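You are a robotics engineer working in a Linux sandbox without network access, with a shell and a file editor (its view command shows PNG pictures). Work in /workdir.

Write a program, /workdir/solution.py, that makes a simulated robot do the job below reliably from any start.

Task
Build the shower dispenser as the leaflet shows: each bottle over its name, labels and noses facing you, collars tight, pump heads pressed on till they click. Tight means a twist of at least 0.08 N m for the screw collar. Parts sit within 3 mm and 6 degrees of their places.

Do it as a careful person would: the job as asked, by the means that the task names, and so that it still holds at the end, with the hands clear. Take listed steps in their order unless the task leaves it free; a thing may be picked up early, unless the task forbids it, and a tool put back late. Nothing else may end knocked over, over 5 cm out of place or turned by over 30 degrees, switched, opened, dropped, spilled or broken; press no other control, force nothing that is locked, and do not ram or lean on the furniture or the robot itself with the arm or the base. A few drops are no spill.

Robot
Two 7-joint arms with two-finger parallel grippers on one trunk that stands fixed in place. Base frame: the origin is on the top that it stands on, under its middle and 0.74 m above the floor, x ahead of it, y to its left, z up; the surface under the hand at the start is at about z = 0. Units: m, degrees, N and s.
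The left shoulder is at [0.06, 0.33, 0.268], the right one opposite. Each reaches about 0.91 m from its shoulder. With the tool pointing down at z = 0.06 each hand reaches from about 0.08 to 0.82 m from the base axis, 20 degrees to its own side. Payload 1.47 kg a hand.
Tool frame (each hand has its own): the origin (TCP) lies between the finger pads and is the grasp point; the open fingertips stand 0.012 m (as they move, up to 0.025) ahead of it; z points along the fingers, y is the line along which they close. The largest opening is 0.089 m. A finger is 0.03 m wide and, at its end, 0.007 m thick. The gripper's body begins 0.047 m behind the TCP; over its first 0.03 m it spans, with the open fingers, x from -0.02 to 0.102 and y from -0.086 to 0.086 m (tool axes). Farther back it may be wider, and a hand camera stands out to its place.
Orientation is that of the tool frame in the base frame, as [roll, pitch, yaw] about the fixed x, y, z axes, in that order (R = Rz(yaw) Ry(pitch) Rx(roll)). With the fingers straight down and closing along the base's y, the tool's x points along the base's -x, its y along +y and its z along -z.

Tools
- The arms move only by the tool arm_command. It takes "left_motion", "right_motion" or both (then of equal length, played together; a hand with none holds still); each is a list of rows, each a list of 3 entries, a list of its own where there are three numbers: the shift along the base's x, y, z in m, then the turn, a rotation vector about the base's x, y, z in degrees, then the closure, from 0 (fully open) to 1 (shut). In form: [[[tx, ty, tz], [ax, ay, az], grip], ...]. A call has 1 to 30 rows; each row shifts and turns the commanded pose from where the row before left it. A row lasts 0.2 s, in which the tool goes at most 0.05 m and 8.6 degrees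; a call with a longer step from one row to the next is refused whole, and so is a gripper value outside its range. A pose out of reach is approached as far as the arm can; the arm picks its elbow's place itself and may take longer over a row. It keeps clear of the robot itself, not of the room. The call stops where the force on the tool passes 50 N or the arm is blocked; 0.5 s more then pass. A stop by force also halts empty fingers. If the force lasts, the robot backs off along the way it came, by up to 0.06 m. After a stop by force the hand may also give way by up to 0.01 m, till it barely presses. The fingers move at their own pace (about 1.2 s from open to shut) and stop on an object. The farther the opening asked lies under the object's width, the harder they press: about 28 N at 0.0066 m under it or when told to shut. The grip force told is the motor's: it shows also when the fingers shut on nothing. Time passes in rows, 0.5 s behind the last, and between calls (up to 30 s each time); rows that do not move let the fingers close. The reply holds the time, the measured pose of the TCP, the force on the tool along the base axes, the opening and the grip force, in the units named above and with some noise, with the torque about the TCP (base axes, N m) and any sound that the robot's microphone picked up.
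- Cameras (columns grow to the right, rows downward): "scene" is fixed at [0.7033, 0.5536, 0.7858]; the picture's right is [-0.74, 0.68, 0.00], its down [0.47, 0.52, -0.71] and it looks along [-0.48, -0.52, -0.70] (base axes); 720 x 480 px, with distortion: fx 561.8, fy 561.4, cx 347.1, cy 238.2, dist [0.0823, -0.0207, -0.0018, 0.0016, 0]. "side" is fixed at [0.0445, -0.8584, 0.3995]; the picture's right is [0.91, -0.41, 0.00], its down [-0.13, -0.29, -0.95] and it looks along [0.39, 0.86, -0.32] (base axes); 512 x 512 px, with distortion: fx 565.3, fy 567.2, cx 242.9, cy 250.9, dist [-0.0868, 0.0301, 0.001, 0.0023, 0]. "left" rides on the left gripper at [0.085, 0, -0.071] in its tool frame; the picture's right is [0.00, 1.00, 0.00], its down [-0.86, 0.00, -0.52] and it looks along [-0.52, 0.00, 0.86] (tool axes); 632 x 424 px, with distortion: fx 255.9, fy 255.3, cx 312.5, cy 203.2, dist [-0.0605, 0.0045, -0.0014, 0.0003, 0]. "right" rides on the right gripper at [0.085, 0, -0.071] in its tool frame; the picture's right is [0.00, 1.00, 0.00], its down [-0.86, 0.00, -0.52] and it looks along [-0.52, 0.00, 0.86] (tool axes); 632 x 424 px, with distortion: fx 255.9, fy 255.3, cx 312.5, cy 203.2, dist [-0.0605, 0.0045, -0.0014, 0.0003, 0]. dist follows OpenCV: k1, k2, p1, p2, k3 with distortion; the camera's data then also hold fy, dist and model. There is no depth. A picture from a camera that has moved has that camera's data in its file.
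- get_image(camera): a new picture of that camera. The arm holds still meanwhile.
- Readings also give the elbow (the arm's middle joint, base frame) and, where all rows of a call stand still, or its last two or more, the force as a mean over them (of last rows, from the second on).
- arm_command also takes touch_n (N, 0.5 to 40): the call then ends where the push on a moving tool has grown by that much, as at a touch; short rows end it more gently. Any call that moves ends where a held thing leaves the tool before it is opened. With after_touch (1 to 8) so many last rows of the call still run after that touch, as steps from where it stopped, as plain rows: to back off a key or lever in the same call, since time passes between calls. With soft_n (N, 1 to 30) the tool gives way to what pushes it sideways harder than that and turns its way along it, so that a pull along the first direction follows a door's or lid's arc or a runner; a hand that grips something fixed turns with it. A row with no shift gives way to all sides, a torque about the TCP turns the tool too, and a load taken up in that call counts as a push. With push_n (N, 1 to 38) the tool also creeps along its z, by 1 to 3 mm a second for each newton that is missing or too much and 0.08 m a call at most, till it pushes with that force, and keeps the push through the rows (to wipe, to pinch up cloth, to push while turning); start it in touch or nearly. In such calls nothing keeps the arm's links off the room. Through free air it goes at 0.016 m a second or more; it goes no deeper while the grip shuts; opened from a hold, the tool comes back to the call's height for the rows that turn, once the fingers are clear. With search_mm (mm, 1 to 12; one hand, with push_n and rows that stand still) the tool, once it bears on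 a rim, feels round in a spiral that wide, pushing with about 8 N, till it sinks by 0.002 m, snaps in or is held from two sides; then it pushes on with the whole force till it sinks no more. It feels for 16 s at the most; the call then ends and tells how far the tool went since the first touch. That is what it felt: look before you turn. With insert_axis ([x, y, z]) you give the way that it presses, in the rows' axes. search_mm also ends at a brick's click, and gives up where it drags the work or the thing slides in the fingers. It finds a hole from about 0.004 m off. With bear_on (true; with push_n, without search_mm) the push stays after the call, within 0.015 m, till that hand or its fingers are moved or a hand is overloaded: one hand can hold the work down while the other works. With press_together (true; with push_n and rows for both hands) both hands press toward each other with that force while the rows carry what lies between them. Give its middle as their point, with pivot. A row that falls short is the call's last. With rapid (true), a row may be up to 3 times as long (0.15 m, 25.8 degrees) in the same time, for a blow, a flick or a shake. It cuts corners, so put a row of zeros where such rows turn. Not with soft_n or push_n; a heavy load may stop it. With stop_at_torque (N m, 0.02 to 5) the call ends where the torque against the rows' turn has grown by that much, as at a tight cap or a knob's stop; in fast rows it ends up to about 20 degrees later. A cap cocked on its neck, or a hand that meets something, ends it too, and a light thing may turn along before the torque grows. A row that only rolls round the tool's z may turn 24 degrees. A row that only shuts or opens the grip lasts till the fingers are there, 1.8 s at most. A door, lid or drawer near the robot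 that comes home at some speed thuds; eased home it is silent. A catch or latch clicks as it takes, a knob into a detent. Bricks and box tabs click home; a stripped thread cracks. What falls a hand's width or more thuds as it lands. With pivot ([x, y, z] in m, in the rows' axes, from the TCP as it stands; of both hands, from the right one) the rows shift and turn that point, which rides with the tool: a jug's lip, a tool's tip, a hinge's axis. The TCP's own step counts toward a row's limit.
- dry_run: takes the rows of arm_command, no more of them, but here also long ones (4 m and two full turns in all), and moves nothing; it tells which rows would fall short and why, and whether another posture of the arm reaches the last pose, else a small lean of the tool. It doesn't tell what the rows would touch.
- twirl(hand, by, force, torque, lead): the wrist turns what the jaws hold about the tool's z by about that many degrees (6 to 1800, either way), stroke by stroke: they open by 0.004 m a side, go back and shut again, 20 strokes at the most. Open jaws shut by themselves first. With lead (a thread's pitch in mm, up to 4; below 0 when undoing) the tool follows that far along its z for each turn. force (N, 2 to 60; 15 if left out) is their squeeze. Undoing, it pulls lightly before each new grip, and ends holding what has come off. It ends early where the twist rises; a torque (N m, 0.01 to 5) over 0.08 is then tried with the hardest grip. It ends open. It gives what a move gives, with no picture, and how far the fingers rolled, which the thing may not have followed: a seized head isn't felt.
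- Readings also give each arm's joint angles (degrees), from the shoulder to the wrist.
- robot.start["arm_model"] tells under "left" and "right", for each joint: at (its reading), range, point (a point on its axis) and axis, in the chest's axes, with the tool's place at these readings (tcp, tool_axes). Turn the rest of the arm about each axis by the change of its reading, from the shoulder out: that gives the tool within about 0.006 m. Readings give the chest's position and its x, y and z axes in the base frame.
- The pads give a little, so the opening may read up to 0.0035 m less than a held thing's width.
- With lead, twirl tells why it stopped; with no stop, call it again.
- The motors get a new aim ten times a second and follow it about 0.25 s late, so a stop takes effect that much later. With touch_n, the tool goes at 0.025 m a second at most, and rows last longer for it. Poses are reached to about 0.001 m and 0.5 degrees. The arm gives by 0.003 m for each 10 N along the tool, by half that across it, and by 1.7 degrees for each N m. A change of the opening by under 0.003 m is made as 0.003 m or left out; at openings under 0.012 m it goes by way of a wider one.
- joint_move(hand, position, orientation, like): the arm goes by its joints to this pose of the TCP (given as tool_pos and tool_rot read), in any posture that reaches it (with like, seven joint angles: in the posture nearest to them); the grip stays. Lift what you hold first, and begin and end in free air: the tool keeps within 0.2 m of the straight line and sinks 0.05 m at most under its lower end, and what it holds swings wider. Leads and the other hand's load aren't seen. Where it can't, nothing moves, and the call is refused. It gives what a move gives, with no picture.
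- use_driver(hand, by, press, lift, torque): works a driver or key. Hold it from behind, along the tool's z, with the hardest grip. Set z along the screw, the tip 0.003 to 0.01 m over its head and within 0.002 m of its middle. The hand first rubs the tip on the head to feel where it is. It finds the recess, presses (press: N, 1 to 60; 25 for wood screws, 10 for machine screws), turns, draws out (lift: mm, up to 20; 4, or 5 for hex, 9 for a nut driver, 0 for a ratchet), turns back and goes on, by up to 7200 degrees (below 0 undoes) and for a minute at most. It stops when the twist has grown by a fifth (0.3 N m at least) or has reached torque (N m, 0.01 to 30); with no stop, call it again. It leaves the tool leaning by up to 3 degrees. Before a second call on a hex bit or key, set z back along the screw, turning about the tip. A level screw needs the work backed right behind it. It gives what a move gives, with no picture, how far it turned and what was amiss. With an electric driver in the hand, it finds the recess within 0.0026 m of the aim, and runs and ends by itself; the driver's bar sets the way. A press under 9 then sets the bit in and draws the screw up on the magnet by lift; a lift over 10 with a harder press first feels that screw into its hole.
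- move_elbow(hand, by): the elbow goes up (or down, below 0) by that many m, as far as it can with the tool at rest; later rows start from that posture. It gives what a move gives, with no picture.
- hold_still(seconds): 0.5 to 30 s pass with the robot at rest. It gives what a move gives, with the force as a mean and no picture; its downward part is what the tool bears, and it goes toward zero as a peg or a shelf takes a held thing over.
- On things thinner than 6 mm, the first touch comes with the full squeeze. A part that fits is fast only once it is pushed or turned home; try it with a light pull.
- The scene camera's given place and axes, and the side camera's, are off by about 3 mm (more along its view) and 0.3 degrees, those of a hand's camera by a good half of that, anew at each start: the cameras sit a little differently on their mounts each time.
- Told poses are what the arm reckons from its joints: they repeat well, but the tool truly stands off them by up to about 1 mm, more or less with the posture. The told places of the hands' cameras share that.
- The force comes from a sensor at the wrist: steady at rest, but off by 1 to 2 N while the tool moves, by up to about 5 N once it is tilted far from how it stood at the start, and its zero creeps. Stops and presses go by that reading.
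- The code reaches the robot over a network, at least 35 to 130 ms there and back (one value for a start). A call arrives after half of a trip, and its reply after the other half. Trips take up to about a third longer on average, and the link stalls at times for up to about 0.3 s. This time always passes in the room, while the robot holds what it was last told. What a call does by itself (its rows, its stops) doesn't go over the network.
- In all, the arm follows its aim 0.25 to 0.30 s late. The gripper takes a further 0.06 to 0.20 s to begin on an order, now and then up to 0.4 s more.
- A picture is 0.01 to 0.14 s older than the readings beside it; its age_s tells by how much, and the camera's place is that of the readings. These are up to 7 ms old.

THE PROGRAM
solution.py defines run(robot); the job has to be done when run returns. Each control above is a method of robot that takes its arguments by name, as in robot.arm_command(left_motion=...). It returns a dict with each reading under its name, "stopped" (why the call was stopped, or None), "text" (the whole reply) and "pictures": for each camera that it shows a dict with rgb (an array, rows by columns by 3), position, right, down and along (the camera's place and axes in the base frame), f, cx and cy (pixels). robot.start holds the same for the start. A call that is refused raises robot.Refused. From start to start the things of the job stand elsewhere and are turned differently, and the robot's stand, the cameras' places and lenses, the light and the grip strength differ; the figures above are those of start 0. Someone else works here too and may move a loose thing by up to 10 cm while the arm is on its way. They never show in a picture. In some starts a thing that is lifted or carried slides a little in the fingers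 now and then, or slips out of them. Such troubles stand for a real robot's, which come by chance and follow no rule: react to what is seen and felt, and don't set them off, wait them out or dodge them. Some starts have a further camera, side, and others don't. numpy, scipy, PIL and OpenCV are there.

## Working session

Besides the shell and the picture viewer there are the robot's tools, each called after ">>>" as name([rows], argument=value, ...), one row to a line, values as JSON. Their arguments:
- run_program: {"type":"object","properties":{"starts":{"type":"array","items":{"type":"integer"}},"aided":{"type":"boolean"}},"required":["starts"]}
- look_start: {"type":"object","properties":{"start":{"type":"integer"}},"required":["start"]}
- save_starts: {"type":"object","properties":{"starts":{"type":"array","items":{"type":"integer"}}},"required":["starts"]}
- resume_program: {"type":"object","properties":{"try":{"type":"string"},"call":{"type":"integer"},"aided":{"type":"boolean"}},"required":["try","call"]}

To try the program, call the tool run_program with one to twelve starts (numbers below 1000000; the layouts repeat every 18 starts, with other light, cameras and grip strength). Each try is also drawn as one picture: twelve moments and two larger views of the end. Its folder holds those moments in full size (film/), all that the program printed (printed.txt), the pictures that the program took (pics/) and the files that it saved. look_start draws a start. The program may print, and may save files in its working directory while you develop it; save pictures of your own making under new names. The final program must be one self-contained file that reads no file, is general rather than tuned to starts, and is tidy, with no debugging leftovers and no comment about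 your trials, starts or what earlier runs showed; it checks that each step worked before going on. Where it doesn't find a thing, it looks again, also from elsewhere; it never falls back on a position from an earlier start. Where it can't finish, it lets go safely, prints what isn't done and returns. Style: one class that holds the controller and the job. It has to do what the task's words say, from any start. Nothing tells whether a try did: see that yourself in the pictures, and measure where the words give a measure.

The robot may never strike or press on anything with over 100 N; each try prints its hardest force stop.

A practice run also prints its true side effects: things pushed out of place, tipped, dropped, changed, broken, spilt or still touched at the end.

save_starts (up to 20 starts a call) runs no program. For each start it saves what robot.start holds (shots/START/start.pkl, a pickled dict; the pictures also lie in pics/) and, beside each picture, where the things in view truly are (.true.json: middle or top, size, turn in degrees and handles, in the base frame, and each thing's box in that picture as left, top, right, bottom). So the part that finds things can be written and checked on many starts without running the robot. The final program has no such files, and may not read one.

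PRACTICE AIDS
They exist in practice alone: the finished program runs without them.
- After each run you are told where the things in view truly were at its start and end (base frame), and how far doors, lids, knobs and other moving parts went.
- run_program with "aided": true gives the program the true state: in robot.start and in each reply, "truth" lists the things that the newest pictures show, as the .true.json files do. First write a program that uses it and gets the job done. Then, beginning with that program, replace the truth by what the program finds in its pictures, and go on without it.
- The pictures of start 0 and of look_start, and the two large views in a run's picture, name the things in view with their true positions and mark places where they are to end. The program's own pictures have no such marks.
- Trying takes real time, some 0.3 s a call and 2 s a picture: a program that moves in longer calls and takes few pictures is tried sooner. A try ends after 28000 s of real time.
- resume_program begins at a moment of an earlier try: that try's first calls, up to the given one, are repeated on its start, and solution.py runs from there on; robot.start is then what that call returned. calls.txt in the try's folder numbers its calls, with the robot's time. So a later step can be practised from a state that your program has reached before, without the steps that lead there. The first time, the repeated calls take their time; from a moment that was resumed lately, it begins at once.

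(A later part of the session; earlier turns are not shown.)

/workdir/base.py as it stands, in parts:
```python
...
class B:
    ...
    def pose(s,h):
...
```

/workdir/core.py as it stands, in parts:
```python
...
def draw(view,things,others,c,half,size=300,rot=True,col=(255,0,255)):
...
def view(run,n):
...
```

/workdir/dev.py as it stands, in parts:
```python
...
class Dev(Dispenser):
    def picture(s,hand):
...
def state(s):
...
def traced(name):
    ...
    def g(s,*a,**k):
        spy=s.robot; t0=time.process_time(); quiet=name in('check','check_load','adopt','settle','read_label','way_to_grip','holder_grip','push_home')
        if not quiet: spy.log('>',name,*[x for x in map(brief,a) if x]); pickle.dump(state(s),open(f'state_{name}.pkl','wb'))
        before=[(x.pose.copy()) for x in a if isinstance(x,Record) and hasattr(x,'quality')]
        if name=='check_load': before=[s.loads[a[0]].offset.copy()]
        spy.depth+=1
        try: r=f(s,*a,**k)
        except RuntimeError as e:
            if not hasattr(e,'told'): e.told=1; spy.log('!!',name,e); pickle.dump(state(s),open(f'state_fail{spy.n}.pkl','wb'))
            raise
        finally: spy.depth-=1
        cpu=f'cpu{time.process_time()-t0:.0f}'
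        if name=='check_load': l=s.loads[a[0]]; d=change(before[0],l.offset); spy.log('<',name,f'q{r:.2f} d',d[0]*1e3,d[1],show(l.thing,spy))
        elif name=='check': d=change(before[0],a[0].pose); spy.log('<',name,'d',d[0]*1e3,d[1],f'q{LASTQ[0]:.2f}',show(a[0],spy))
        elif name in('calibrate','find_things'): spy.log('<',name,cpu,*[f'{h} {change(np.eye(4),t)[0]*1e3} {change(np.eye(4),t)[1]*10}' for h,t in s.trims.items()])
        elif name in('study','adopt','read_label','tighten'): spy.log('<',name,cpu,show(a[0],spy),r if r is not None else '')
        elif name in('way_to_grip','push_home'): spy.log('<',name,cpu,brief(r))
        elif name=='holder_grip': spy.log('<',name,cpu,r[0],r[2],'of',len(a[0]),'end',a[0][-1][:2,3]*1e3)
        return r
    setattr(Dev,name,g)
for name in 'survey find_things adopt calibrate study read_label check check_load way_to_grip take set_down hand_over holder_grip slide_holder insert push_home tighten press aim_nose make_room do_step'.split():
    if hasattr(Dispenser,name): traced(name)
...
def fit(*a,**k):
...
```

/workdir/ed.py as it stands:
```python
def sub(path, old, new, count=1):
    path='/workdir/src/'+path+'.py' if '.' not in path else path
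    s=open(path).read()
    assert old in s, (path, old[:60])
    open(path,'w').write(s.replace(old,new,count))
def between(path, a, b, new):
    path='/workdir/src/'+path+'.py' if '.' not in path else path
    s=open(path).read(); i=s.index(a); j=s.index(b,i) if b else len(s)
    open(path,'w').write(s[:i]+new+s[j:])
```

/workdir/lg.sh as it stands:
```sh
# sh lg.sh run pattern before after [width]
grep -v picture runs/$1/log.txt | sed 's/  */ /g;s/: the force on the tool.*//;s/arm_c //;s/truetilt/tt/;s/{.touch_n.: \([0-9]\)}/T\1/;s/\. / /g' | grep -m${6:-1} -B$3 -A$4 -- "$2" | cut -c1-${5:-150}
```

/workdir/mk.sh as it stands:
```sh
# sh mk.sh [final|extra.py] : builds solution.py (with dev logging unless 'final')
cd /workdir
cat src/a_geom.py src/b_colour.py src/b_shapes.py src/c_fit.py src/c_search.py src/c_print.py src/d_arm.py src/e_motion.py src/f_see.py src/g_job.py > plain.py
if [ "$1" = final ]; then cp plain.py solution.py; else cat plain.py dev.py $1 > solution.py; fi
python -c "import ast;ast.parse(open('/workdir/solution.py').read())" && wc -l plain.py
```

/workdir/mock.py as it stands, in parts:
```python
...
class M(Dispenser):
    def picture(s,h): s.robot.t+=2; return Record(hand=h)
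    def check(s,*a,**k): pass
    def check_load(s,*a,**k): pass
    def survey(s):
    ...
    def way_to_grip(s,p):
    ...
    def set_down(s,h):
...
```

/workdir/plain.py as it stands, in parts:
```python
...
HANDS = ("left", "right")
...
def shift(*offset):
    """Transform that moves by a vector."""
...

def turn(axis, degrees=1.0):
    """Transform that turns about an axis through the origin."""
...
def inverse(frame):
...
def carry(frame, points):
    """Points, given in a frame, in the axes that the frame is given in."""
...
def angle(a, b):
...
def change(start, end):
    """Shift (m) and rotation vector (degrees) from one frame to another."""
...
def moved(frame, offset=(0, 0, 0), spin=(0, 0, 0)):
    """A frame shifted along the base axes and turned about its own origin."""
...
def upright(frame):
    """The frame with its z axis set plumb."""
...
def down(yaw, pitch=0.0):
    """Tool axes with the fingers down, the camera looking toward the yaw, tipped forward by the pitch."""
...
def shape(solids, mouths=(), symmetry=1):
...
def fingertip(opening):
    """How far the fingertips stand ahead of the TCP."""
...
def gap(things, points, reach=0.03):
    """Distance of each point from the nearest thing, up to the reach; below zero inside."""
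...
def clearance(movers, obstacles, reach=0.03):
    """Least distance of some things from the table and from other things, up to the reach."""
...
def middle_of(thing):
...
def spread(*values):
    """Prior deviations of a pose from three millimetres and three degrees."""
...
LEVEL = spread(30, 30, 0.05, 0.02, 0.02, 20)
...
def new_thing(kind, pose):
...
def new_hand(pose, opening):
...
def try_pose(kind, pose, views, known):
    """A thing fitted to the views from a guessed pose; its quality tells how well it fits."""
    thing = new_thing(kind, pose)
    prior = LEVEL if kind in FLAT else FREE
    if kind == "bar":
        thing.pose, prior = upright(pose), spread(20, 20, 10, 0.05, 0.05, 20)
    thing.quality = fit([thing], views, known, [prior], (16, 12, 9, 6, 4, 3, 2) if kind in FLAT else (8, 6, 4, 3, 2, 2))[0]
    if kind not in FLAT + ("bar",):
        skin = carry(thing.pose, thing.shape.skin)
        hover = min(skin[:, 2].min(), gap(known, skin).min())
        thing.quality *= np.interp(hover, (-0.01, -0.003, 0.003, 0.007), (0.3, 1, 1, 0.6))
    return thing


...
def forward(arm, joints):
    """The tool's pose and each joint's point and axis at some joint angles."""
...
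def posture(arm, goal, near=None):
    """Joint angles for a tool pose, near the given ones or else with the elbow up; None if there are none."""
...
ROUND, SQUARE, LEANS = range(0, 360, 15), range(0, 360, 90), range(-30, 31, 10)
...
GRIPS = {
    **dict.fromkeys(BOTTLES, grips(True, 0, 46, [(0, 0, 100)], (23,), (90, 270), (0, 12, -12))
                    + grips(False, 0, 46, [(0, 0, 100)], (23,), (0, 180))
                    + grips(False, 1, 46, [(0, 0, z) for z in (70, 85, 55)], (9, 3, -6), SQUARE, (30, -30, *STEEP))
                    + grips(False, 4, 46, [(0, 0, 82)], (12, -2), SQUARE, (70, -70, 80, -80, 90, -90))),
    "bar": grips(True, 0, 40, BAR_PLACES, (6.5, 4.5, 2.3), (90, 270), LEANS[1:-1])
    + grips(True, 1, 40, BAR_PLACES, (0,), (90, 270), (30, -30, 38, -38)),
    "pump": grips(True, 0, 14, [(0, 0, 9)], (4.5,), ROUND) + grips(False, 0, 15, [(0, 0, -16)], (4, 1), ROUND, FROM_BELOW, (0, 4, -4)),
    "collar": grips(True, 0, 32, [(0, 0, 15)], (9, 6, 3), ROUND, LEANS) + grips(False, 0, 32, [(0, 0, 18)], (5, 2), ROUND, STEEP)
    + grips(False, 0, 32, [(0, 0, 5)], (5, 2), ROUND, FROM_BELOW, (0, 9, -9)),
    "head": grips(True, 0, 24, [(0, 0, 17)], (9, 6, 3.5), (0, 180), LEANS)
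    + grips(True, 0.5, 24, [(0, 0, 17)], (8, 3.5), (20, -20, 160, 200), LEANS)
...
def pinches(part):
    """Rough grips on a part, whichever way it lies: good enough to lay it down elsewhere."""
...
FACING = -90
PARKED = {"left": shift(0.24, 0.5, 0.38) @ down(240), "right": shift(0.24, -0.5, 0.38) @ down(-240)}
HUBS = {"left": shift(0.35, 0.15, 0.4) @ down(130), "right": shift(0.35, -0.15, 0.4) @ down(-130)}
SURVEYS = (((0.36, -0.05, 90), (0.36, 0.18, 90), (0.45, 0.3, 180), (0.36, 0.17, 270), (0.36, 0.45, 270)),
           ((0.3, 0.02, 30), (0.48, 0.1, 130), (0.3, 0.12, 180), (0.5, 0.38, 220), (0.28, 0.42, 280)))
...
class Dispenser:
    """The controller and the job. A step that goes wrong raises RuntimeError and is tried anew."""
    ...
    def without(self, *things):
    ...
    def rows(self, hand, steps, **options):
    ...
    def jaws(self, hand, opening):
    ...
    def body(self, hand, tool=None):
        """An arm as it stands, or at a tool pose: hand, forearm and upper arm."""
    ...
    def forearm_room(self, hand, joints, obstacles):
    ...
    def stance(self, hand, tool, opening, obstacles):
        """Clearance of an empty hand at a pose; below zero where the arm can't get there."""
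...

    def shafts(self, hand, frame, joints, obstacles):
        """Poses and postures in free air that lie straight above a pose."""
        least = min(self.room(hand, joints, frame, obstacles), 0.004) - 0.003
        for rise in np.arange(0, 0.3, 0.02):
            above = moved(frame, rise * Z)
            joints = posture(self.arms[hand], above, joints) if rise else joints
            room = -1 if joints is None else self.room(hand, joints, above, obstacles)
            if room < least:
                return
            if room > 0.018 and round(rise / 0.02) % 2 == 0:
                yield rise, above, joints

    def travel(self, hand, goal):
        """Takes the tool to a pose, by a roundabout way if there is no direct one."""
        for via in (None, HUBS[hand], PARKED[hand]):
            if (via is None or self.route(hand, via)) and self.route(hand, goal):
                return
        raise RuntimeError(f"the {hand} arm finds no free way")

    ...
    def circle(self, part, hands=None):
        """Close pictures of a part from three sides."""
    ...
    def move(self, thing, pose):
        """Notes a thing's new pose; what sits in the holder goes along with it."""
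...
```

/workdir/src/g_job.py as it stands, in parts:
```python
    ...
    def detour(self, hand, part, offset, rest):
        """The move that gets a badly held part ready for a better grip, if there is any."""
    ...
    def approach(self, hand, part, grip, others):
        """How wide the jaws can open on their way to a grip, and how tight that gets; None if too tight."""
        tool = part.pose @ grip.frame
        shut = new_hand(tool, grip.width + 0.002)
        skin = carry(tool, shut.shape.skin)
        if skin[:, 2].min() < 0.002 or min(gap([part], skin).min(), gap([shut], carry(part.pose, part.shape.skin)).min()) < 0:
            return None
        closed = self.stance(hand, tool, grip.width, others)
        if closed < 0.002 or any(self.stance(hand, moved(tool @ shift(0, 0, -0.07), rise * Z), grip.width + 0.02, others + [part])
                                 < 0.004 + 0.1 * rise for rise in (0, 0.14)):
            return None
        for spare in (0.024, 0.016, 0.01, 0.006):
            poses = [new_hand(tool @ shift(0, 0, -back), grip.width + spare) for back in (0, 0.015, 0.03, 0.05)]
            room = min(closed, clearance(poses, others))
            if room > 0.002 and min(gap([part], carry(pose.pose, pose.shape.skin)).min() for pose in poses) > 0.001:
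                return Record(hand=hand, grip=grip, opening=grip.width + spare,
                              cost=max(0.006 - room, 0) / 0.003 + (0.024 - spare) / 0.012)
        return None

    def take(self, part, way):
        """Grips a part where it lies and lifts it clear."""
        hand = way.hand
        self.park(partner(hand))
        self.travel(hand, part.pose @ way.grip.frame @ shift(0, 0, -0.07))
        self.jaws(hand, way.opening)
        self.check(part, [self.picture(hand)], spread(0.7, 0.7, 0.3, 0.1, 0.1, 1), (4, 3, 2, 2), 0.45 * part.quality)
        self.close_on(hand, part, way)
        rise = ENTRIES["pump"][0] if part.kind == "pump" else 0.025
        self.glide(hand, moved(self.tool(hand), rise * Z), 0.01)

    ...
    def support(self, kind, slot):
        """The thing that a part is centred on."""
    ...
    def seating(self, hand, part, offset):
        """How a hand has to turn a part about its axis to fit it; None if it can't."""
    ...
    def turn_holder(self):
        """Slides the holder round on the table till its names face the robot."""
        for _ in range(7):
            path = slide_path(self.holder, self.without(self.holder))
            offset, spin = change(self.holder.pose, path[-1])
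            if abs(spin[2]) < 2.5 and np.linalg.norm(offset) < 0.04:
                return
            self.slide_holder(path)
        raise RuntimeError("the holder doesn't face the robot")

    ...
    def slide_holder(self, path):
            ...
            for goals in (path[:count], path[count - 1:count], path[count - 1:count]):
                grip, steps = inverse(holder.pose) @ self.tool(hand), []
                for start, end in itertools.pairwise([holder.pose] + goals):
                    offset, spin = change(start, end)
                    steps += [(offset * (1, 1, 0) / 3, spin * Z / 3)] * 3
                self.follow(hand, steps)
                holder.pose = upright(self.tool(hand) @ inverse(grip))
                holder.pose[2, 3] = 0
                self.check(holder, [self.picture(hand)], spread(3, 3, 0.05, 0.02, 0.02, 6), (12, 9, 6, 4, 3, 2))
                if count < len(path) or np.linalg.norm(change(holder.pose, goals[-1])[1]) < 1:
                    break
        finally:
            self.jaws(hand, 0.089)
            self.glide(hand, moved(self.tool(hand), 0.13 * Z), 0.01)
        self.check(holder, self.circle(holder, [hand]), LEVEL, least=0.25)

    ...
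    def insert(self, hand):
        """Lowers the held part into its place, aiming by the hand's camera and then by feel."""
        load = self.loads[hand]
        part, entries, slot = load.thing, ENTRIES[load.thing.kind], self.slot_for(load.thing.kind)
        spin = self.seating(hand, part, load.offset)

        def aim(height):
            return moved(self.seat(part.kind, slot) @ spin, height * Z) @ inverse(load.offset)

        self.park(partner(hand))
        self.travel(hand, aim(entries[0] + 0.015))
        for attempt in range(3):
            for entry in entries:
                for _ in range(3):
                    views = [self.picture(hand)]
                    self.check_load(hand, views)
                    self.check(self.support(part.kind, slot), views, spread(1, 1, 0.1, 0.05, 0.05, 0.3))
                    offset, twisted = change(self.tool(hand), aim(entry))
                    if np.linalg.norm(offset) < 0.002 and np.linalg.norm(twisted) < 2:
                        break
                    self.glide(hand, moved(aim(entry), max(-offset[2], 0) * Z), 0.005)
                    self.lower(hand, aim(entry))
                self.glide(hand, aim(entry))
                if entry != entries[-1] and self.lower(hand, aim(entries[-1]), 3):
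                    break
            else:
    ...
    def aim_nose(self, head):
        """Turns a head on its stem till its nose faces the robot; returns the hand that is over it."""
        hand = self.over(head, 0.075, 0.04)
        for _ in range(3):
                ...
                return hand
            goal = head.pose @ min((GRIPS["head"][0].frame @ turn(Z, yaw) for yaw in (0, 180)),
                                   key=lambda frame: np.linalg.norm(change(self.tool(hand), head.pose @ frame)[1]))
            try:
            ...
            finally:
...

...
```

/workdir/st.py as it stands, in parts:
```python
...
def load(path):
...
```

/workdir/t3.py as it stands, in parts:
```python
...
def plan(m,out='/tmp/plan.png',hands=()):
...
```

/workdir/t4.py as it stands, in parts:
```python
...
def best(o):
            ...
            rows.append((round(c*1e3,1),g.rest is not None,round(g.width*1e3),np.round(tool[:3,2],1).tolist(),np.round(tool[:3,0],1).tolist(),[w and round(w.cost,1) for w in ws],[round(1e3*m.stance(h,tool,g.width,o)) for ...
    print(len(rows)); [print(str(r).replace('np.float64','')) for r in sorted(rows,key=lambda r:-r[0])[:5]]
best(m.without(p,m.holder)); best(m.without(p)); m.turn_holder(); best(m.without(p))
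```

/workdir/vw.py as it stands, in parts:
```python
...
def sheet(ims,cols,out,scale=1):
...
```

```bash
cd /workdir && sed -n '/^def draw/,/^def [a-z]*(/p' core.py | head -20; cat > t2.py <<'EOF'
from core import *
import vw
ims=[]
for run,n in (('011_start4',172),('011_start14',215),('011_start12',202),('011_start14',241)):
    v=view(run,n); H=v.things[v.state['holder']]
    ims.append(draw(v,[H],[t for t in v.things if t is not H],H.pose[:3,3]+[0,0,.07],210,480))
vw.sheet(ims,2,'/tmp/s.png')
EOF
python t2.py
```

```text
def draw(view,things,others,c,half,size=300,rot=True,col=(255,0,255)):
    uv=project(view,np.array(c)); k=2*half/size
    M=np.array([[k,0,uv[0]-half],[0,k,uv[1]-half]])
    im=cv2.warpAffine(np.ascontiguousarray(view.rgb[:,:,::-1]),M,(size,size),flags=cv2.INTER_CUBIC|cv2.WARP_INVERSE_MAP)
    for t in things:
        P,N,C=outline(t,view,[o for o in others if o is not t]+view.arms)
        for p in (project(view,P)-uv+half)/k: cv2.circle(im,(int(p[0]*16),int(p[1]*16)),14,col,-1,cv2.LINE_AA,4)
    return im[::-1,::-1].copy() if rot else im
def fitted(n):
```

View /tmp/s.png

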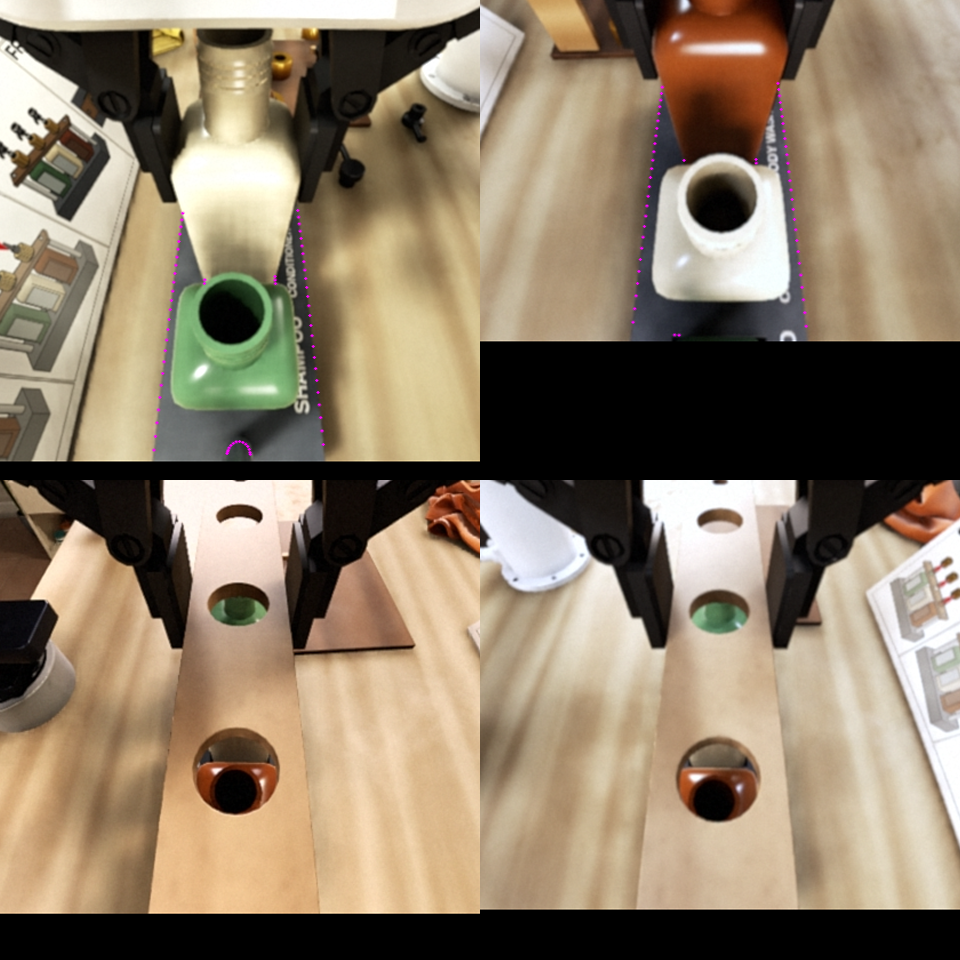

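```bash
cd /workdir && cat > cr.py <<'EOF'
import pickle,glob,sys,numpy as np
N={'bar':'locking bar','head':'pump head','collar':'screw collar','pump':'dip-tube pump','green':'square green bottle','cream':'square cream bottle','brown':'square brown bottle'}
for run in sys.argv[1:]:
    last=None; s=''
    for n in sorted(int(f.split('/')[-1][:-4]) for f in glob.glob(f'runs/{run}/views/*.pkl')):
        d=pickle.load(open(f'runs/{run}/views/{n}.pkl','rb')); st=d['state']
        for h,l in st['loads'].items():
            k=st['things'][l['thing']]['kind']; p=np.array(st['now'][h+'_tool_pos'])
            c=[o for o in d['truth'] if o['name']==N[k] and np.linalg.norm(o['centre']-p)<.1]
            if not c: continue
            o=min(c,key=lambda o:np.linalg.norm(o['centre']-p))
            if k!=last: s+=f'\n {k}:'; last=k; t0=st['now']['time']; z0=None
            z=1e3*(o['centre'][2]-p[2])
            if z0 is None or abs(z-z0)>.9: s+=f" {st['now']['time']-t0:.0f}s {z:.0f}"; z0=z
            g=st['now'][h+'_grasp_force']
    print(run,'grip',g,s.replace('\n',' |'))
EOF
python cr.py 011_start4 011_start5 011_start12 011_start14; cat src/b_colour.py | cut -c1-160 | head -12
```

```text
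011_start4 grip 28.0  | green: 0s -32 | brown: 0s -30 | cream: 0s -9 50s -32 | bar: 0s -20 | pump: 0s -73 67s -70 133s -74 | collar: 0s -20 174s -23 320s -19 324s -20 | head: 0s -21 65s -20 139s -27 150s 12 170s -26
011_start5 grip 28.1  | green: 0s -31 | cream: 0s -31 | brown: 0s -30 | bar: 0s -24 4s -21 | pump: 0s -72 68s -71 | collar: 0s -20 335s -22 | head: 0s -20 4s -23 86s -20 100s -23 222s -27 236s 5 259s -27
011_start12 grip 27.6  | brown: 0s -30 | green: 0s -29 | cream: 0s -30 | bar: 0s -16 6s -17 9s -16 12s -17 20s -16
011_start14 grip 27.9  | cream: 0s -34 | green: 0s -11 50s -31 | brown: 0s -11 48s -29 | bar: 0s -20 14s -21
COLOURS = {
    "green": (-1.6, -12.3, 3.3, 6.4, -1.4, -0.0, -13.2, -10.3, -12.7, -12.4),
    "cream": (-2.0, 1.2, 5.2, 9.2, -9.1, -4.6, -5.4, -3.1, -8.7, -13.7),
    "brown": (-6.6, 10.6, -13.9, 4.1, 6.8, -0.9, 2.2, 5.7, 16.5, -6.3),
    "gold": (-11.7, -7.2, -1.5, 3.3, 7.0, 9.1, 1.4, 2.7, -7.5, 13.5),
    "black": (1.2, 0.0, -8.2, -9.7, -5.5, -3.8, -6.8, 8.2, -1.8, -3.6),
    "slate": (2.0, -4.3, -11.1, -4.8, -3.8, -4.0, -3.2, 11.4, -2.1, -3.2),
    "wood": (-5.0, 7.9, -13.7, 8.4, -2.6, 2.1, -0.9, 16.3, -0.5, 11.1),
    "board": (-3.0, 10.2, -8.3, -2.3, -4.3, -23.8, -2.0, 30.1, 16.0, -11.7),
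    "white": (0.4, -0.8, 2.3, 3.0, -3.7, -18.6, -3.4, 0.2, 0.1, -17.7),
}
```

```bash
cd /workdir && cat >> st.py <<'EOF'
def why2(m,part):
    import collections
    others=m.without(part); print('part',part.kind,middle_of(part)*1e3,'z',part.pose[:3,2]*10,'x',part.pose[:3,0]*10)
    for hand in HANDS:
        C=collections.Counter()
        for grip in GRIPS[part.kind]+pinches(part):
            tool=part.pose@grip.frame; tag='P' if grip.rest is not None else 'F' if grip.final else 'N'
            if angle(tool[:3,2],-Z)>=62: continue
            shut=new_hand(tool,grip.width+.002); skin=carry(tool,shut.shape.skin)
            if skin[:,2].min()<.002: r='table'
            elif min(gap([part],skin).min(),gap([shut],carry(part.pose,part.shape.skin)).min())<0: r='self'
            elif posture(m.arms[hand],tool) is None: r='ik'
            elif m.stance(hand,tool,grip.width,others)==-1: r='forearm'
            elif m.stance(hand,tool,grip.width,others)<.002: r='closed'
            elif m.stance(hand,tool@shift(0,0,-.07),grip.width+.02,m.things)<.004: r='back'
            elif m.stance(hand,moved(tool@shift(0,0,-.07),.14*Z),grip.width+.02,m.things)<.018: r='above'
            elif not m.approach(hand,part,grip,others): r='open'
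            elif C[tag+'nodetour']>5: r='nodetour'
            elif not m.detour(hand,part,inverse(grip.frame),grip.rest): r='nodetour'
            else: r='OK'
            C[tag+r]+=1
        print(' ',hand,dict(sorted(C.items())))
def lastfail(run):
    import glob
    return load(sorted(glob.glob(f'/workdir/runs/{run}/state_fail*.pkl'),key=lambda s:int(s.split('fail')[1][:-4]))[-1][len('/workdir/runs/'):])
EOF
cat > t2.py <<'EOF'
from t3 import *
import vw
m=lastfail('011_start5'); p=[t for t in m.things if t.kind=='head' and t.slot is None][0]; why2(m,p)
im=plan(m)
ims=[cv2.resize(im[150:450,400:700],(300,300))]
for n in (733,735,738):
    try: v=view('011_start5',n)
    except Exception: continue
    ims.append(draw(v,[p],m.without(p),middle_of(p),45,300))
vw.sheet(ims,4,'/tmp/s.png')
EOF
ls runs/011_start5/views | sort -n | tail -4 | tr '\n' ' '; python t2.py
```

```text
731.pkl 734.pkl 736.pkl 738.pkl part head [ 199.4 -337.2    7.6] z [-9.9  1.3  0.1] x [-0.2 -2.3  9.7]
  left {'Nclosed': 8, 'Nik': 4, 'Nself': 99, 'Ntable': 725, 'Pabove': 2, 'Pclosed': 54, 'Pforearm': 10, 'Pik': 33, 'Pself': 9, 'Ptable': 422}
  right {'Nik': 12, 'Nself': 99, 'Ntable': 725, 'Pclosed': 6, 'Pik': 93, 'Pself': 9, 'Ptable': 422}
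```

View /tmp/s.png

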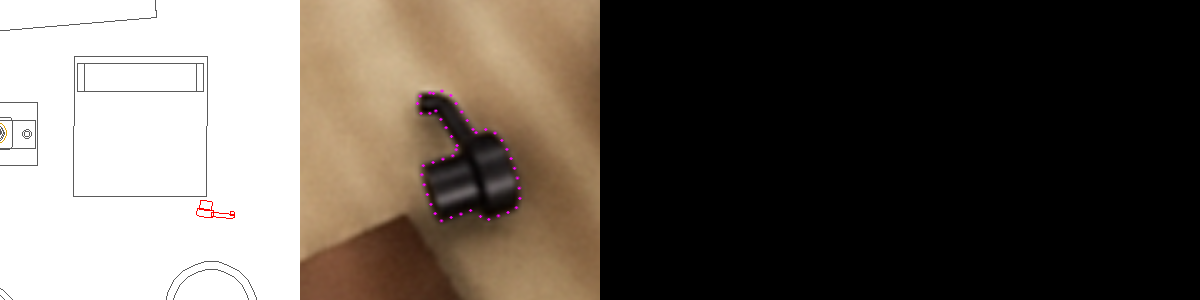

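```bash
cd /workdir && cat > t2.py <<'EOF'
from t3 import *
import collections
m=lastfail('011_start5'); p=[t for t in m.things if t.kind=='head' and t.slot is None][0]
print(m.arms['right'].limits.T, m.arms['right'].points*1e3)
o=m.without(p); rows=[]
for g in pinches(p):
    tool=p.pose@g.frame; H=new_hand(tool,g.width); sk=carry(tool,H.shape.skin)
    if sk[:,2].min()<.002: continue
    c=min([(min(gap([t],sk).min(),gap([H],carry(t.pose,t.shape.skin)).min()),t.kind) for t in o])
    if c[0]<0.001: continue
    j=posture(m.arms['left'],tool)
    rows.append((round(c[0]*1e3,1),c[1],round(g.width*1e3),(tool[:3,2]*10).round().astype(int).tolist(),(tool[:3,0]*10).round().astype(int).tolist(),j is not None and (round(1e3*clearance([H],m.parked['right'])),round(1e3*m.forearm_room('left',j,o)),round(1e3*m.forearm_room('left',j,m.parked['right']))), posture(m.arms['right'],tool) is not None))
print(len(rows)); [print(str(r).replace('np.float64','')) for r in sorted(rows,key=lambda r:-r[0])[:14]]
EOF
python t2.py
```

```text
[[-175. -116. -175.   -3. -175.  -95. -175.]
 [ 175.  118.  175.  181.  175.  178.  175.]] [[  59.9 -329.9  268. ]
 [  59.9 -329.9  268. ]
 [ -31.8 -501.6  487.1]
 [   4.3 -480.4  518.8]
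 [ 269.3 -270.   612.6]
 [ 269.3 -270.   612.6]
 [ 325.4 -218.9  515.6]]
21
((5.7), 'pump board', 23, [0, 3, -10], [-2, -10, -3], False, False)
((5.7), 'pump board', 23, [0, 3, -10], [2, 10, 3], False, False)
((5.6), 'pump board', 23, [1, 5, -9], [-2, -9, -5], False, False)
((5.6), 'pump board', 23, [1, 5, -9], [2, 9, 5], False, False)
((5.5), 'pump board', 23, [0, 0, -10], [-2, -10, 0], (6, 30, 12), False)
((5.5), 'pump board', 23, [0, 0, -10], [2, 10, 0], (6, 30, 12), False)
((1.7), 'pump board', 23, [0, 3, -10], [-2, -10, -3], False, False)
((1.7), 'pump board', 23, [0, 3, -10], [2, 10, 3], False, False)
((1.5), 'pump board', 29, [0, 0, -10], [-8, -6, 0], (9, 30, 11), False)
((1.5), 'pump board', 27, [0, 0, -10], [-5, -9, 0], (9, 30, 10), False)
((1.5), 'pump board', 23, [0, 0, -10], [-2, -10, 0], (9, 30, 10), False)
((1.5), 'pump board', 27, [0, 0, -10], [2, -10, 0], (8, 30, 10), False)
((1.5), 'pump board', 35, [0, 0, -10], [5, -9, 0], (9, 30, 9), False)
((1.5), 'pump board', 29, [0, 0, -10], [8, 6, 0], (9, 30, 11), False)
```

```bash
cd /workdir && python - <<'EOF'
from ed import *
between('f_see','    def check(','    def check_load(','''    def measure(self, thing, views, prior, reaches=(6, 4, 3, 2, 2), least=0.17):
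        """Measures a thing anew; tells whether the views show it about where it was."""
        again = new_thing(thing.kind, thing.pose)
        found = fit([again], views, self.without(thing), [prior], reaches)[0] >= least
        if found:
            self.move(thing, again.pose)
        return found

    def check(self, thing, views, prior, reaches=(6, 4, 3, 2, 2), least=0.17):
        if not self.measure(thing, views, prior, reaches, least):
            raise RuntimeError(f"the {thing.kind} isn't where it was")

''')
sub('g_job','''                self.check(holder, [self.picture(hand)], spread(3, 3, 0.05, 0.02, 0.02, 6), (12, 9, 6, 4, 3, 2))
                if count < len(path) or np.linalg.norm(change(holder.pose, goals[-1])[1]) < 1:
                    break
''','''                if count < len(path) or not self.measure(holder, [self.picture(hand)], spread(8, 3, 0.05, 0.02, 0.02, 6),
                                                         (30, 22, 16, 12, 9, 6, 4, 3, 2), 0.25):
                    break
                if np.linalg.norm(change(holder.pose, goals[-1])[1]) < 0.7:
                    break
''')
sub('g_job','self.check(holder, self.circle(holder, [hand]), LEVEL, least=0.25)','self.check(holder, self.circle(holder, [hand]), LEVEL, (16, 12, 9, 6, 4, 3, 2), 0.25)')
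sub('g_job','if abs(spin[2]) < 2.5 and','if abs(spin[2]) < 2 and')
sub('g_job','''        spin = self.seating(hand, part, load.offset)

''','''        spin, support = self.seating(hand, part, load.offset), self.support(part.kind, slot)
        near = spread(1, 1, 0.1, 0.05, 0.05, 0.3)
        prior = near * (1, 0.2, 1, 1, 1, 1) if support is self.holder else near

''')
sub('g_job','''        self.travel(hand, aim(entries[0] + 0.015))
''','''        if part.kind == "bar":
            self.travel(hand, moved(aim(entries[0] + 0.015), 0.05 * X * np.sign(0.33 - self.holder.pose[0, 3])))
            self.check(support, [self.picture(hand)], near)
        self.travel(hand, aim(entries[0] + 0.015))
''')
sub('g_job','''                    self.check(self.support(part.kind, slot), views, spread(1, 1, 0.1, 0.05, 0.05, 0.3))
''','''                    if not self.measure(support, views, prior) and part.kind != "bar":
                        self.check(self.holder, views, near / 2, least=0.12)
''')
sub('d_arm','(6.5, 4.5, 2.3), (90, 270)','(9, 6.5, 4.5, 2.3, 1.3, 0.3), (90, 270)')
sub('d_arm','[(0, 0, 15)], (9, 6, 3), ROUND','[(0, 0, 15)], (12, 9, 6, 3), ROUND')
sub('d_arm','[(0, 0, 17)], (9, 6, 3.5), (0, 180)','[(0, 0, 17)], (13, 9, 6, 3.5), (0, 180)')
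sub('g_job','GRIPS["head"][0].frame @ turn(Z, yaw)','shift(0, 0, 0.01 + fingertip(0.024)) @ down(yaw)')
sub('g_job','for yaw in (0, 180)),\n                                   key','for yaw in (90, 270)),\n                                   key')
sub('g_job','''        if closed < 0.002 or any(self.stance(hand, moved(tool @ shift(0, 0, -0.07), rise * Z), grip.width + 0.02, others + [part])
                                 < 0.004 + 0.1 * rise for rise in (0, 0.14)):
            return None
''','''        if closed < 0.002:
            return None
        above = [self.stance(hand, moved(tool @ shift(0, 0, -0.07), rise * Z), grip.width + 0.02, others + [part])
                 for rise in (0, 0.04, 0.14)]
        if above[0] < 0.004 or max(above[1:]) < 0.02:
            return None
''')
sub('g_job','cost=max(0.006 - room, 0) / 0.003 + (0.024 - spare) / 0.012)','cost=max(0.006 - room, 0) / 0.003 + (0.024 - spare) / 0.012 + 4 * (above[2] < 0.02))')
sub('e_motion','PARKED = {"left": shift(0.24, 0.5, 0.38) @ down(240), "right": shift(0.24, -0.5, 0.38) @ down(-240)}','PARKED = {"left": shift(0.19, 0.56, 0.36) @ down(240), "right": shift(0.19, -0.56, 0.36) @ down(-240)}')
sub('c_search','''    if kind == "bar":
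        thing.pose, prior = upright(pose), spread(20, 20, 10, 0.05, 0.05, 20)
''','''    if kind == "bar":
        prior = spread(20, 20, 10, 2, 4, 20)
''')
sub('dev.py',"'check','check_load'","'measure','check_load'")
sub('dev.py',"name=='check':","name=='measure':")
sub('dev.py',"read_label check check_load","read_label measure check_load")
sub('mock.py','    def check(s,*a,**k): pass','    def measure(s,*a,**k): return True')
EOF
sh mk.sh; cat > t2.py <<'EOF'
from t3 import *
for run,kind in (('011_start14','bar'),('011_start5','head')):
    m=lastfail(run); p=[t for t in m.things if t.kind==kind and t.slot is None][0]; p.failures=0
    m.parked={h:m.body(h,PARKED[h]) for h in HANDS}
    w=Dispenser.way_to_grip(m,p); print(w and (w.hand,w.cost,w.grip.rest is not None,w.grip.width))
    if w:
        m.take(p,w); print('ok')
        if not w.final: m.set_down(w.hand); print(middle_of(p))
    else: why2(m,p)
print(posture(m.arms['left'],PARKED['left']), forward(m.arms['left'],posture(m.arms['left'],PARKED['left']))[1][3])
EOF
python t2.py; cat d2.sh; sed -n 1,60p src/c_print.py
```

```text
1722 plain.py
('left', np.float64(2.4923746774683853), False, 0.04)
ok
None
part head [ 199.4 -337.2    7.6] z [-9.9  1.3  0.1] x [-0.2 -2.3  9.7]
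  left {'Nclosed': 8, 'Nik': 4, 'Nself': 99, 'Ntable': 725, 'Pabove': 2, 'Pclosed': 54, 'Pforearm': 10, 'Pik': 33, 'Pself': 9, 'Ptable': 422}
  right {'Nik': 12, 'Nself': 99, 'Ntable': 725, 'Pclosed': 6, 'Pik': 93, 'Pself': 9, 'Ptable': 422}
[-60.6 -41.1  -0.  130.1  -0.   91.   -0.5] [-0.   0.2  0.5]
export OMP_NUM_THREADS=1 OPENBLAS_NUM_THREADS=1; python ${2:-det.py} "$1" 22 23 24 28 29 & python ${2:-det.py} "$1" 30 31 32 33 35; wait
def print_strength(face, across, along, views, others):
    """How strongly lines of print show on a face (its z is the normal); None where no view tells."""
    grid = np.stack(np.meshgrid(np.arange(-across, across + 1), np.arange(-along, along + 1), 0), -1)[:, :, 0]
    points, readings = carry(face, grid * MM), []
    for view in views:
        eye, pixels = view.camera[:3, 3], project(view, points)
        steps = np.diff(pixels[:2, :2], axis=0)[0, 0], np.diff(pixels[:2, :2], axis=1)[0, 0]
        detail = abs(np.linalg.det(steps)) / np.linalg.norm(steps[1])
        if unit(eye - face[:3, 3]) @ face[:3, 2] < 0.3 or detail < 0.35 or not in_picture(view, pixels).all():
            continue
        clear = ndimage.minimum_filter(~blocked(eye, points.reshape(-1, 3), others + view.arms).reshape(points.shape[:2]), 15)
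        if clear.mean() > 0.4:
            light = sample(view.image, pixels).mean(2)
            lines = ndimage.gaussian_filter(light, (1, 2.5)) - ndimage.gaussian_filter(light, (3.5, 2.5))
            readings.append((detail * clear.mean(), 100 * np.sqrt(np.mean(lines[clear] ** 2)) / (light[clear].mean() + 30)))
    if readings:
        return np.mean([strength for detail, strength in readings if detail > 0.7 * max(readings)[0]])
    return None


def face_forward(thing, views, others, margin=1.55):
    """Turns a bottle's or the holder's frame so that its print is at -y; tells whether that is sure."""
    if thing.kind == "holder":
        face, size, plain = shift(0, -0.0345, 0.035), (90, 7), 4.0
    else:
        face, size, plain = shift(0, -0.023, 0.058) @ turn(X, 90), (10, 33), 1.6
    poses = [thing.pose @ turn(Z, yaw) for yaw in np.arange(0, 360, 360 / thing.shape.symmetry)]
    strengths = [print_strength(pose @ face, *size, views, others) for pose in poses]
    ranks = np.array([plain if strength is None else strength for strength in strengths])
    thing.pose = poses[np.argmax(ranks)]
    second, first = np.sort(ranks)[-2:]
    return first > margin * second
```

```bash
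cd /workdir && cat > t2.py <<'EOF'
from t3 import *
m=lastfail('011_start5'); p=[t for t in m.things if t.kind=='head' and t.slot is None][0]; p.failures=0
m.parked={h:m.body(h,PARKED[h]) for h in HANDS}; o=m.without(p)
for g in pinches(p):
    tool=p.pose@g.frame
    if m.stance('left',tool,g.width,o)>.002:
        print('way',m.approach('left',p,g,o) is not None, m.detour('left',p,inverse(g.frame),g.rest))
        for up in (0,.04,.07,.11,.15,.21):
            T=moved(tool,up*Z); j=posture(m.arms['left'],T)
            print(up,j, j is not None and (round(1e3*m.forearm_room('left',j,m.parked['right'])),[(t.kind,round(1e3*clearance([new_hand(T,.043)],[t]))) for t in m.things+m.parked['right'] if clearance([new_hand(T,.043)],[t])<.029][:3]))
        break
EOF
python t2.py
```

```text
way False <bound method M.set_down of <mock.M object at 0x7f8495724050>>
0 [ 77.8  51.7  -0.   71.6  -0.   56.7 -22.2] (18, [('column', 15), ('column', 15), ('mast', 15)])
0.04 [ 77.8  48.4  -0.   70.5  -0.   61.  -22.2] (22, [('column', 10), ('limb', 14)])
0.07 [ 77.8  46.5  -0.   68.9  -0.   64.6 -22.2] (29, [('column', 11), ('limb', 12)])
0.11 [ 77.8  44.5  -0.   65.6  -0.   69.9 -22.2] (30, [('column', 4), ('limb', 7)])
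0.15 [ 77.8  43.6  -0.   60.6  -0.   75.8 -22.2] (30, [('column', 4), ('limb', 7)])
0.21 [ 77.8  45.2  -0.   48.1  -0.   86.7 -22.2] (30, [('column', 4), ('limb', 11)])
```

```bash
cd /workdir && python - <<'EOF'
from ed import *
between('e_motion','    def shafts(','    def travel(','''    def shafts(self, hand, frame, start, obstacles):
        """Poses and postures in free air that lie above a pose: straight above it, else slantwise."""
        least = min(self.room(hand, start, frame, obstacles), 0.004) - 0.003
        for way in WAYS_UP:
            joints = start
            for rise in np.arange(0, 0.3, 0.02):
                above = moved(frame, rise * way)
                joints = posture(self.arms[hand], above, joints)
                room = -1 if joints is None else self.room(hand, joints, above, obstacles)
                if room < least:
                    break
                if room > 0.018 and round(rise / 0.02) % 2 == 0:
                    yield rise * (1 + way[0]), above, joints
            else:
                return

''')
sub('e_motion','SURVEYS =','WAYS_UP = (Z, Z + 0.7 * X)\nSURVEYS =')
sub('g_job','''        above = [self.stance(hand, moved(tool @ shift(0, 0, -0.07), rise * Z), grip.width + 0.02, others + [part])
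                 for rise in (0, 0.04, 0.14)]
        if above[0] < 0.004 or max(above[1:]) < 0.02:
            return None
''','''
        def room_above(rise):
            return self.stance(hand, moved(tool @ shift(0, 0, -0.07), rise), grip.width + 0.02, others + [part])

        open_above = room_above(0.14 * Z) > 0.02
        if room_above(0) < 0.004 or not (open_above or any(room_above(0.04 * way) > 0.02 for way in WAYS_UP)):
            return None
''')
sub('g_job','4 * (above[2] < 0.02)','4 * (not open_above)')
sub('g_job','''        self.travel(hand, part.pose @ way.grip.frame @ shift(0, 0, -0.07))
        self.jaws(hand, way.opening)
        self.check(part''','''        self.jaws(hand, way.opening)
        self.travel(hand, part.pose @ way.grip.frame @ shift(0, 0, -0.07))
        self.check(part''')
EOF
sh mk.sh; cat > t2.py <<'EOF'
from t3 import *
for run,kind in (('011_start5','head'),):
    m=lastfail(run); p=[t for t in m.things if t.kind==kind and t.slot is None][0]; p.failures=0
    m.parked={h:m.body(h,PARKED[h]) for h in HANDS}
    w=Dispenser.way_to_grip(m,p); print(w and (w.hand,w.cost,w.grip.rest is not None,w.grip.width))
    if w:
        m.take(p,w); print('ok')
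        if not w.final: m.set_down(w.hand); print(middle_of(p))
    else: why2(m,p)
EOF
python t2.py; sh lg.sh 011_start4 '> hand_over' 6 48 160
```

```text
1730 plain.py
('left', np.float64(20.459235798840474), True, np.float64(0.022868860096954036))
ok
[0.2 0.1 0. ]
 555 1403 < check d [-0.2 -0.6 0.1] [-0 0 -0.3] q0.51 head [ 168.4 -229.3 10.1] y-4.8 t180.0 q0.57 ERR [-0.6 0.7 -0.9] dy0.2 tt 180
 556 1404  r p [ 177.3 -218.2 94.6] F [ 0 -0.1 -0.1] o 40.0 
 557 1410  r T5 p [ 171 -236.2 39.7] F [ 0.1 -0.1 0 ] o 40.0 
 558 1411  r T5 p [ 170.5 -237.8 38.2] F [ 0.1 -0.2 -0.2] o 40.0 
 559 1413  r p [ 170.3 -237.3 38.2] F [0.1 0 0 ] o 16.7 
 560 1414  r p [ 170.5 -237.4 62.9] F [ 0.1 -0.1 -0.2] o 16.7 
 560 1414 > hand_over right
 561 1414 < check_load q0.45 d [ 0.3 0 -0 ] [-0 0.6 0 ] head [ 169.2 -229.3 34.8] y-4.8 t179.5 q0.57 ERR [-0.8 0.7 -1.2] dy0.2 tt 180
 562 1414 REFUSED joint_move it found no way there; nothing moved
 563 1416  r p [ 170 -237.6 103.3] F [ 0 -0.1 -0.4] o 16.7 
 564 1418  joint r p [ 350.3 -150 400.9] F [-0.1 0 -0.5] o 16.7 
 565 1420  joint r p [331.7 -18.1 304.9] F [-0.1 -0.2 -0.6] o 16.5 
 566 1421  l p [239.9 500.1 380 ] F [-0.5 -0.2 -0.1] o 40.0 
 567 1424  joint l p [336.1 124.5 321.8] F [0.6 0.1 0.5] o 40.5 
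 568 1425  l p [334.5 94.6 316 ] F [0.5 0.1 0.2] o 40.0 
 570 1425 < check_load q0.32 d [-2.8 -0.4 1.2] [ 1.1 3.7 -0.5] head [329.4 8.2 315.2] y-2.5 t76.4 q0.57 ERR [ 0.4 0.2 -1.8] dy0.5 tt 81
 571 1426  l p [333.4 94.7 320 ] F [ 0.4 -0.2 0.5] o 40.0 
 572 1432  l T5 p [330.3 37.1 305 ] F [ 0.3 -0.1 0.6] o 40.0 
 573 1433  l T5 p [330.7 35.2 305.2] F [0.6 0 0.4] o 40.0 
 574 1435  l p [331.1 36.2 305.3] F [1.5 2.2 1 ] o 24.0 
 575 1436  r p [331.4 -18.4 305 ] F [ 0.3 -1.2 -0.6] o 25.7 
 576 1438  r p [333 -62.8 312.2] F [-0.1 -0.2 -0.6] o 25.7 
 577 1441  joint r p [ 239.9 -500.2 379.8] F [ 0 -0.1 -0.4] o 25.7 
 577 1441 > insert left
 578 1444  joint l p [ 371.1 -118.3 287.6] F [-0.3 -0.4 -0.2] o 24.0 
 579 1445  l p [ 371.1 -117 246.9] F [-0.1 -0.1 -0.2] o 24.0 
 580 1445 < check_load q0.61 d [0.1 0.2 0.2] [-0.2 0.1 3.9] head [ 354.9 -116.3 220.9] y-94.4 t0.3 q0.57 ERR [ 0.9 -0.3 -0.1] dy0.6 tt 5
 580 1445 < check d [-0.1 -0.8 0 ] [ 0 -0 -0.] q0.32 pump [ 370.4 -118.6 106.3] y89.6 t0.0 q0.42 ERR [-0.6 0.4 -0.7] dy0.0 tt 0
 581 1446  l p [ 371.5 -118.2 247.4] F [-0.4 -0.3 0.2] o 24.0 
 582 1448  l T5 p [ 371.4 -118.3 233.4] F [-0.3 -0.1 -0.1] o 24.0 
 583 1448 < check_load q0.65 d [0.7 0.3 0.1] [-0.2 1.2 0.1] head [ 355.6 -118.8 207 ] y-90.4 t1.3 q0.57 ERR [ 1.6 -0.8 -1 ] dy0.6 tt 5
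 583 1448 < check d [ 0.1 -0.4 -0 ] [0 0 0.] q0.36 pump [ 370.5 -119 106.3] y89.6 t0.0 q0.42 ERR [-0.5 -0 -0.7] dy0.0 tt 0
 584 1449  l p [ 371.3 -118.6 232.9] F [-0.4 -0.2 0.1] o 24.0 
 585 1452  l T5 p [ 371.6 -118.7 217.2] F [-0.2 -0.3 0.3] o 24.0 stopped in row 10 (left hand)
 586 1456  l {'touch_n': 18} p [ 372.9 -120.8 210.8] F [-1.3 2 17.4] o 24.0 heard: snap
 586 1456 < push_home cpu0 True
 587 1458  l p [ 372.7 -120.6 211.1] F [-0.2 -0.1 0.1] o 33.5 
 588 1460  l p [ 371.3 -118.1 243 ] F [-0.3 -0.4 0 ] o 33.5 
 588 1460 > press head [ 355 -119 190.9] y-90.4 t0.0 q0.57
 588 1460 > aim_nose head [ 355 -119 190.9] y-90.4 t0.0 q0.57
 589 1461  l p [ 371.3 -117.8 282.8] F [-0.5 -0.3 -0.3] o 33.5 
 590 1464  joint l p [240 499.8 379.3] F [-0.5 0 0.1] o 33.5 
 591 1468  joint r p [ 370.3 -118.8 255.6] F [ 0.1 -0.1 -0.2] o 25.7 
 592 1469  r p [ 370.4 -118.9 255.6] F [ 0 -0.1 -0.2] o 39.7 
 593 1469 < check d [ 0.1 -0.2 -1.6] [-0 0 -1.9] q0.39 head [ 355 -118.7 189.4] y-92.3 t0.0 q0.57 ERR [0 0.3 4.4] dy-0.3 tt 5
 594 1471  r p [ 370.3 -119.3 329.8] F [ 0.1 0 -0.2] o 39.7 
 595 1475  joint r p [ 239.8 -499.9 380.4] F [ 0.1 -0.3 -0.1] o 39.7 
 595 1475 END real 2124 cpu 227
```

```bash
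cd /workdir && cat > tt.py <<'EOF'
import pickle,glob,sys,numpy as np
for run in sys.argv[1:]:
    seen={}
    for n in sorted(int(f.split('/')[-1][:-4]) for f in glob.glob(f'runs/{run}/views/*.pkl'))[-25:]:
        for o in pickle.load(open(f'runs/{run}/views/{n}.pkl','rb'))['truth']:
            if 'centre' in o and .075<o['centre'][2]<.19 and abs(o['centre'][1])<.2: seen[(o['name'].split()[-1],round(o['centre'][1]/.033))]=(round(o['centre'][2]*1e3),o.get('tilt'))
    print(run,sorted(seen.items()))
EOF
python tt.py 011_start4 011_start5 010_start1; for r in 011_start4 011_start5; do grep -v picture runs/$r/log.txt | grep -B1 -A0 "touch_n': \(18\|24\|32\|40\)" | sed 's/  */ /g;s/stopped in row.*: the force[^|]*//' | cut -c1-130; grep "check_load.*head" runs/$r/log.txt | sed 's/.*] y/y/;s/  */ /g' | tr '\n' ';'; done
```

```text
011_start4 [(('bar', -2), (125, 0)), (('bottle', -4), (82, 0)), (('bottle', -2), (82, 0)), (('bottle', 0), (82, 0)), (('collar', -4), (143, 0)), (('collar', -2), (143, 0)), (('collar', 0), (143, 0)), (('head', -4), (185, 5)), (('head', -2), (185, 3)), (('head', 0), (184, 0)), (('leaflet', -2), (133, 0)), (('pump', -4), (107, 0)), (('pump', -2), (107, 0)), (('pump', 0), (107, 0))]
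011_start5 [(('bar', 1), (125, 0)), (('bottle', -1), (82, 0)), (('bottle', 1), (82, 0)), (('bottle', 3), (82, 0)), (('collar', -1), (143, 0)), (('collar', 1), (143, 0)), (('collar', 3), (143, 0)), (('head', 1), (183, 1)), (('head', 3), (184, 1)), (('leaflet', -1), (133, 0)), (('pump', -1), (107, 0)), (('pump', 1), (107, 0)), (('pump', 3), (107, 0))]
010_start1 [(('bar', 3), (125, 0)), (('bottle', 1), (82, 0)), (('bottle', 3), (82, 0)), (('bottle', 5), (82, 0)), (('collar', 1), (143, 0)), (('collar', 3), (143, 0)), (('collar', 5), (143, 0)), (('head', 5), (183, 1)), (('leaflet', 2), (133, 0)), (('pump', 1), (107, 0)), (('pump', 3), (107, 0)), (('pump', 5), (107, 0))]
 493 1282 . arm_c r {'touch_n': 5} p [370.5 15.3 213.8] F [ 0.1 -0.4 0.3] o 24.0 
 494 1286 . arm_c r {'touch_n': 18} p [371.2 14.7 205.4] F [0.1 0. 0.5] o 24.0 
--
 530 1362 . arm_c r {'push_n': 9, 'search_mm': 4} p [377.3 -53.2 209.3] F [-0.9 -0.2 7.3] o 23.5 the right tool went since the fir
 531 1366 . arm_c r {'touch_n': 18} p [379.2 -52.2 205.4] F [-0.2 -0.3 1.1] o 23.5 
--
 585 1452 . arm_c l {'touch_n': 5} p [ 371.6 -118.7 217.2] F [-0.2 -0.3 0.3] o 24.0 
 586 1456 . arm_c l {'touch_n': 18} p [ 372.9 -120.8 210.8] F [-1.3 2. 17.4] o 24.0 heard: snap
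y-90.1 t0.4 q0.49 ERR [ 0.5 0.2 -0.8] dy0.9 truetilt 0;y-90.0 t0.8 q0.49 ERR [ 0.3 0.6 -0.6] dy1.0 truetilt 0;y-91.5 t4.4 q0.54 ERR [ 1.1 0.1 -0.9] dy-1.5 truetilt 0;y-91.4 t0.3 q0.54 ERR [ 1.1 1.4 -0.5] dy-2.4 truetilt 4;y-4.8 t179.5 q0.57 ERR [-0.8 0.7 -1.2] dy0.2 truetilt 180;y-2.5 t76.4 q0.57 ERR [ 0.4 0.2 -1.8] dy0.5 truetilt 81;y-94.4 t0.3 q0.57 ERR [ 0.9 -0.3 -0.1] dy0.6 truetilt 5;y-90.4 t1.3 q0.57 ERR [ 1.6 -0.8 -1. ] dy0.6 truetilt 5; 492 1318 . arm_c r {'push_n': 9, 'search_mm': 4} p [302.5 110.8 210.1] F [ 3.6 -2. 9.2] o 24.0 the right tool went since the firs
 493 1323 . arm_c r {'touch_n': 18} p [303.8 112.5 205.6] F [ 0.3 -1.2 2.7] o 24.0 
--
 625 1556 . arm_c l {'touch_n': 5} p [309.4 42.1 218.7] F [-0.3 0. 0.2] o 24.0 
 626 1560 . arm_c l {'touch_n': 18} p [311.8 40. 214.7] F [-0.4 0. 1.8] o 24.0 
--
 634 1574 . arm_c l {'touch_n': 5} p [309.6 41.3 223.3] F [-0.6 -0.1 1.5] o 0.0 
 635 1579 . arm_c l {'touch_n': 24} p [311. 39. 219.4] F [-0.7 0.6 2.9] o 0.0 
y-91.8 t7.4 q0.47 ERR [-1.3 0.7 1.4] dy0.2 truetilt 4;y-90.5 t0.3 q0.47 ERR [-1.4 0.6 1.8] dy-0.5 truetilt 3;y-89.9 t0.8 q0.47 ERR [-1.6 0.8 1.6] dy0.1 truetilt 4;y-90.5 t0.9 q0.50 ERR [-0.9 0.7 -1. ] dy-0.5 truetilt 4;y-89.9 t0.5 q0.50 ERR [ 0.3 0.1 -0.9] dy0.1 truetilt 4;y176.8 t179.6 q0.60 ERR [ 0.3 -0.4 -0. ] dy-0.2 truetilt 180;y0.0 t90.0 q0.60 ERR [ 0.2 0.8 -0.5] dy0.0 truetilt 90;y-90.5 t0.8 q0.60 ERR [1.3 0.3 0.4] dy-0.5 truetilt 1;y-90.4 t0.8 q0.60 ERR [ 0.4 0.5 -0.3] dy-0.4 truetilt 1;
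```

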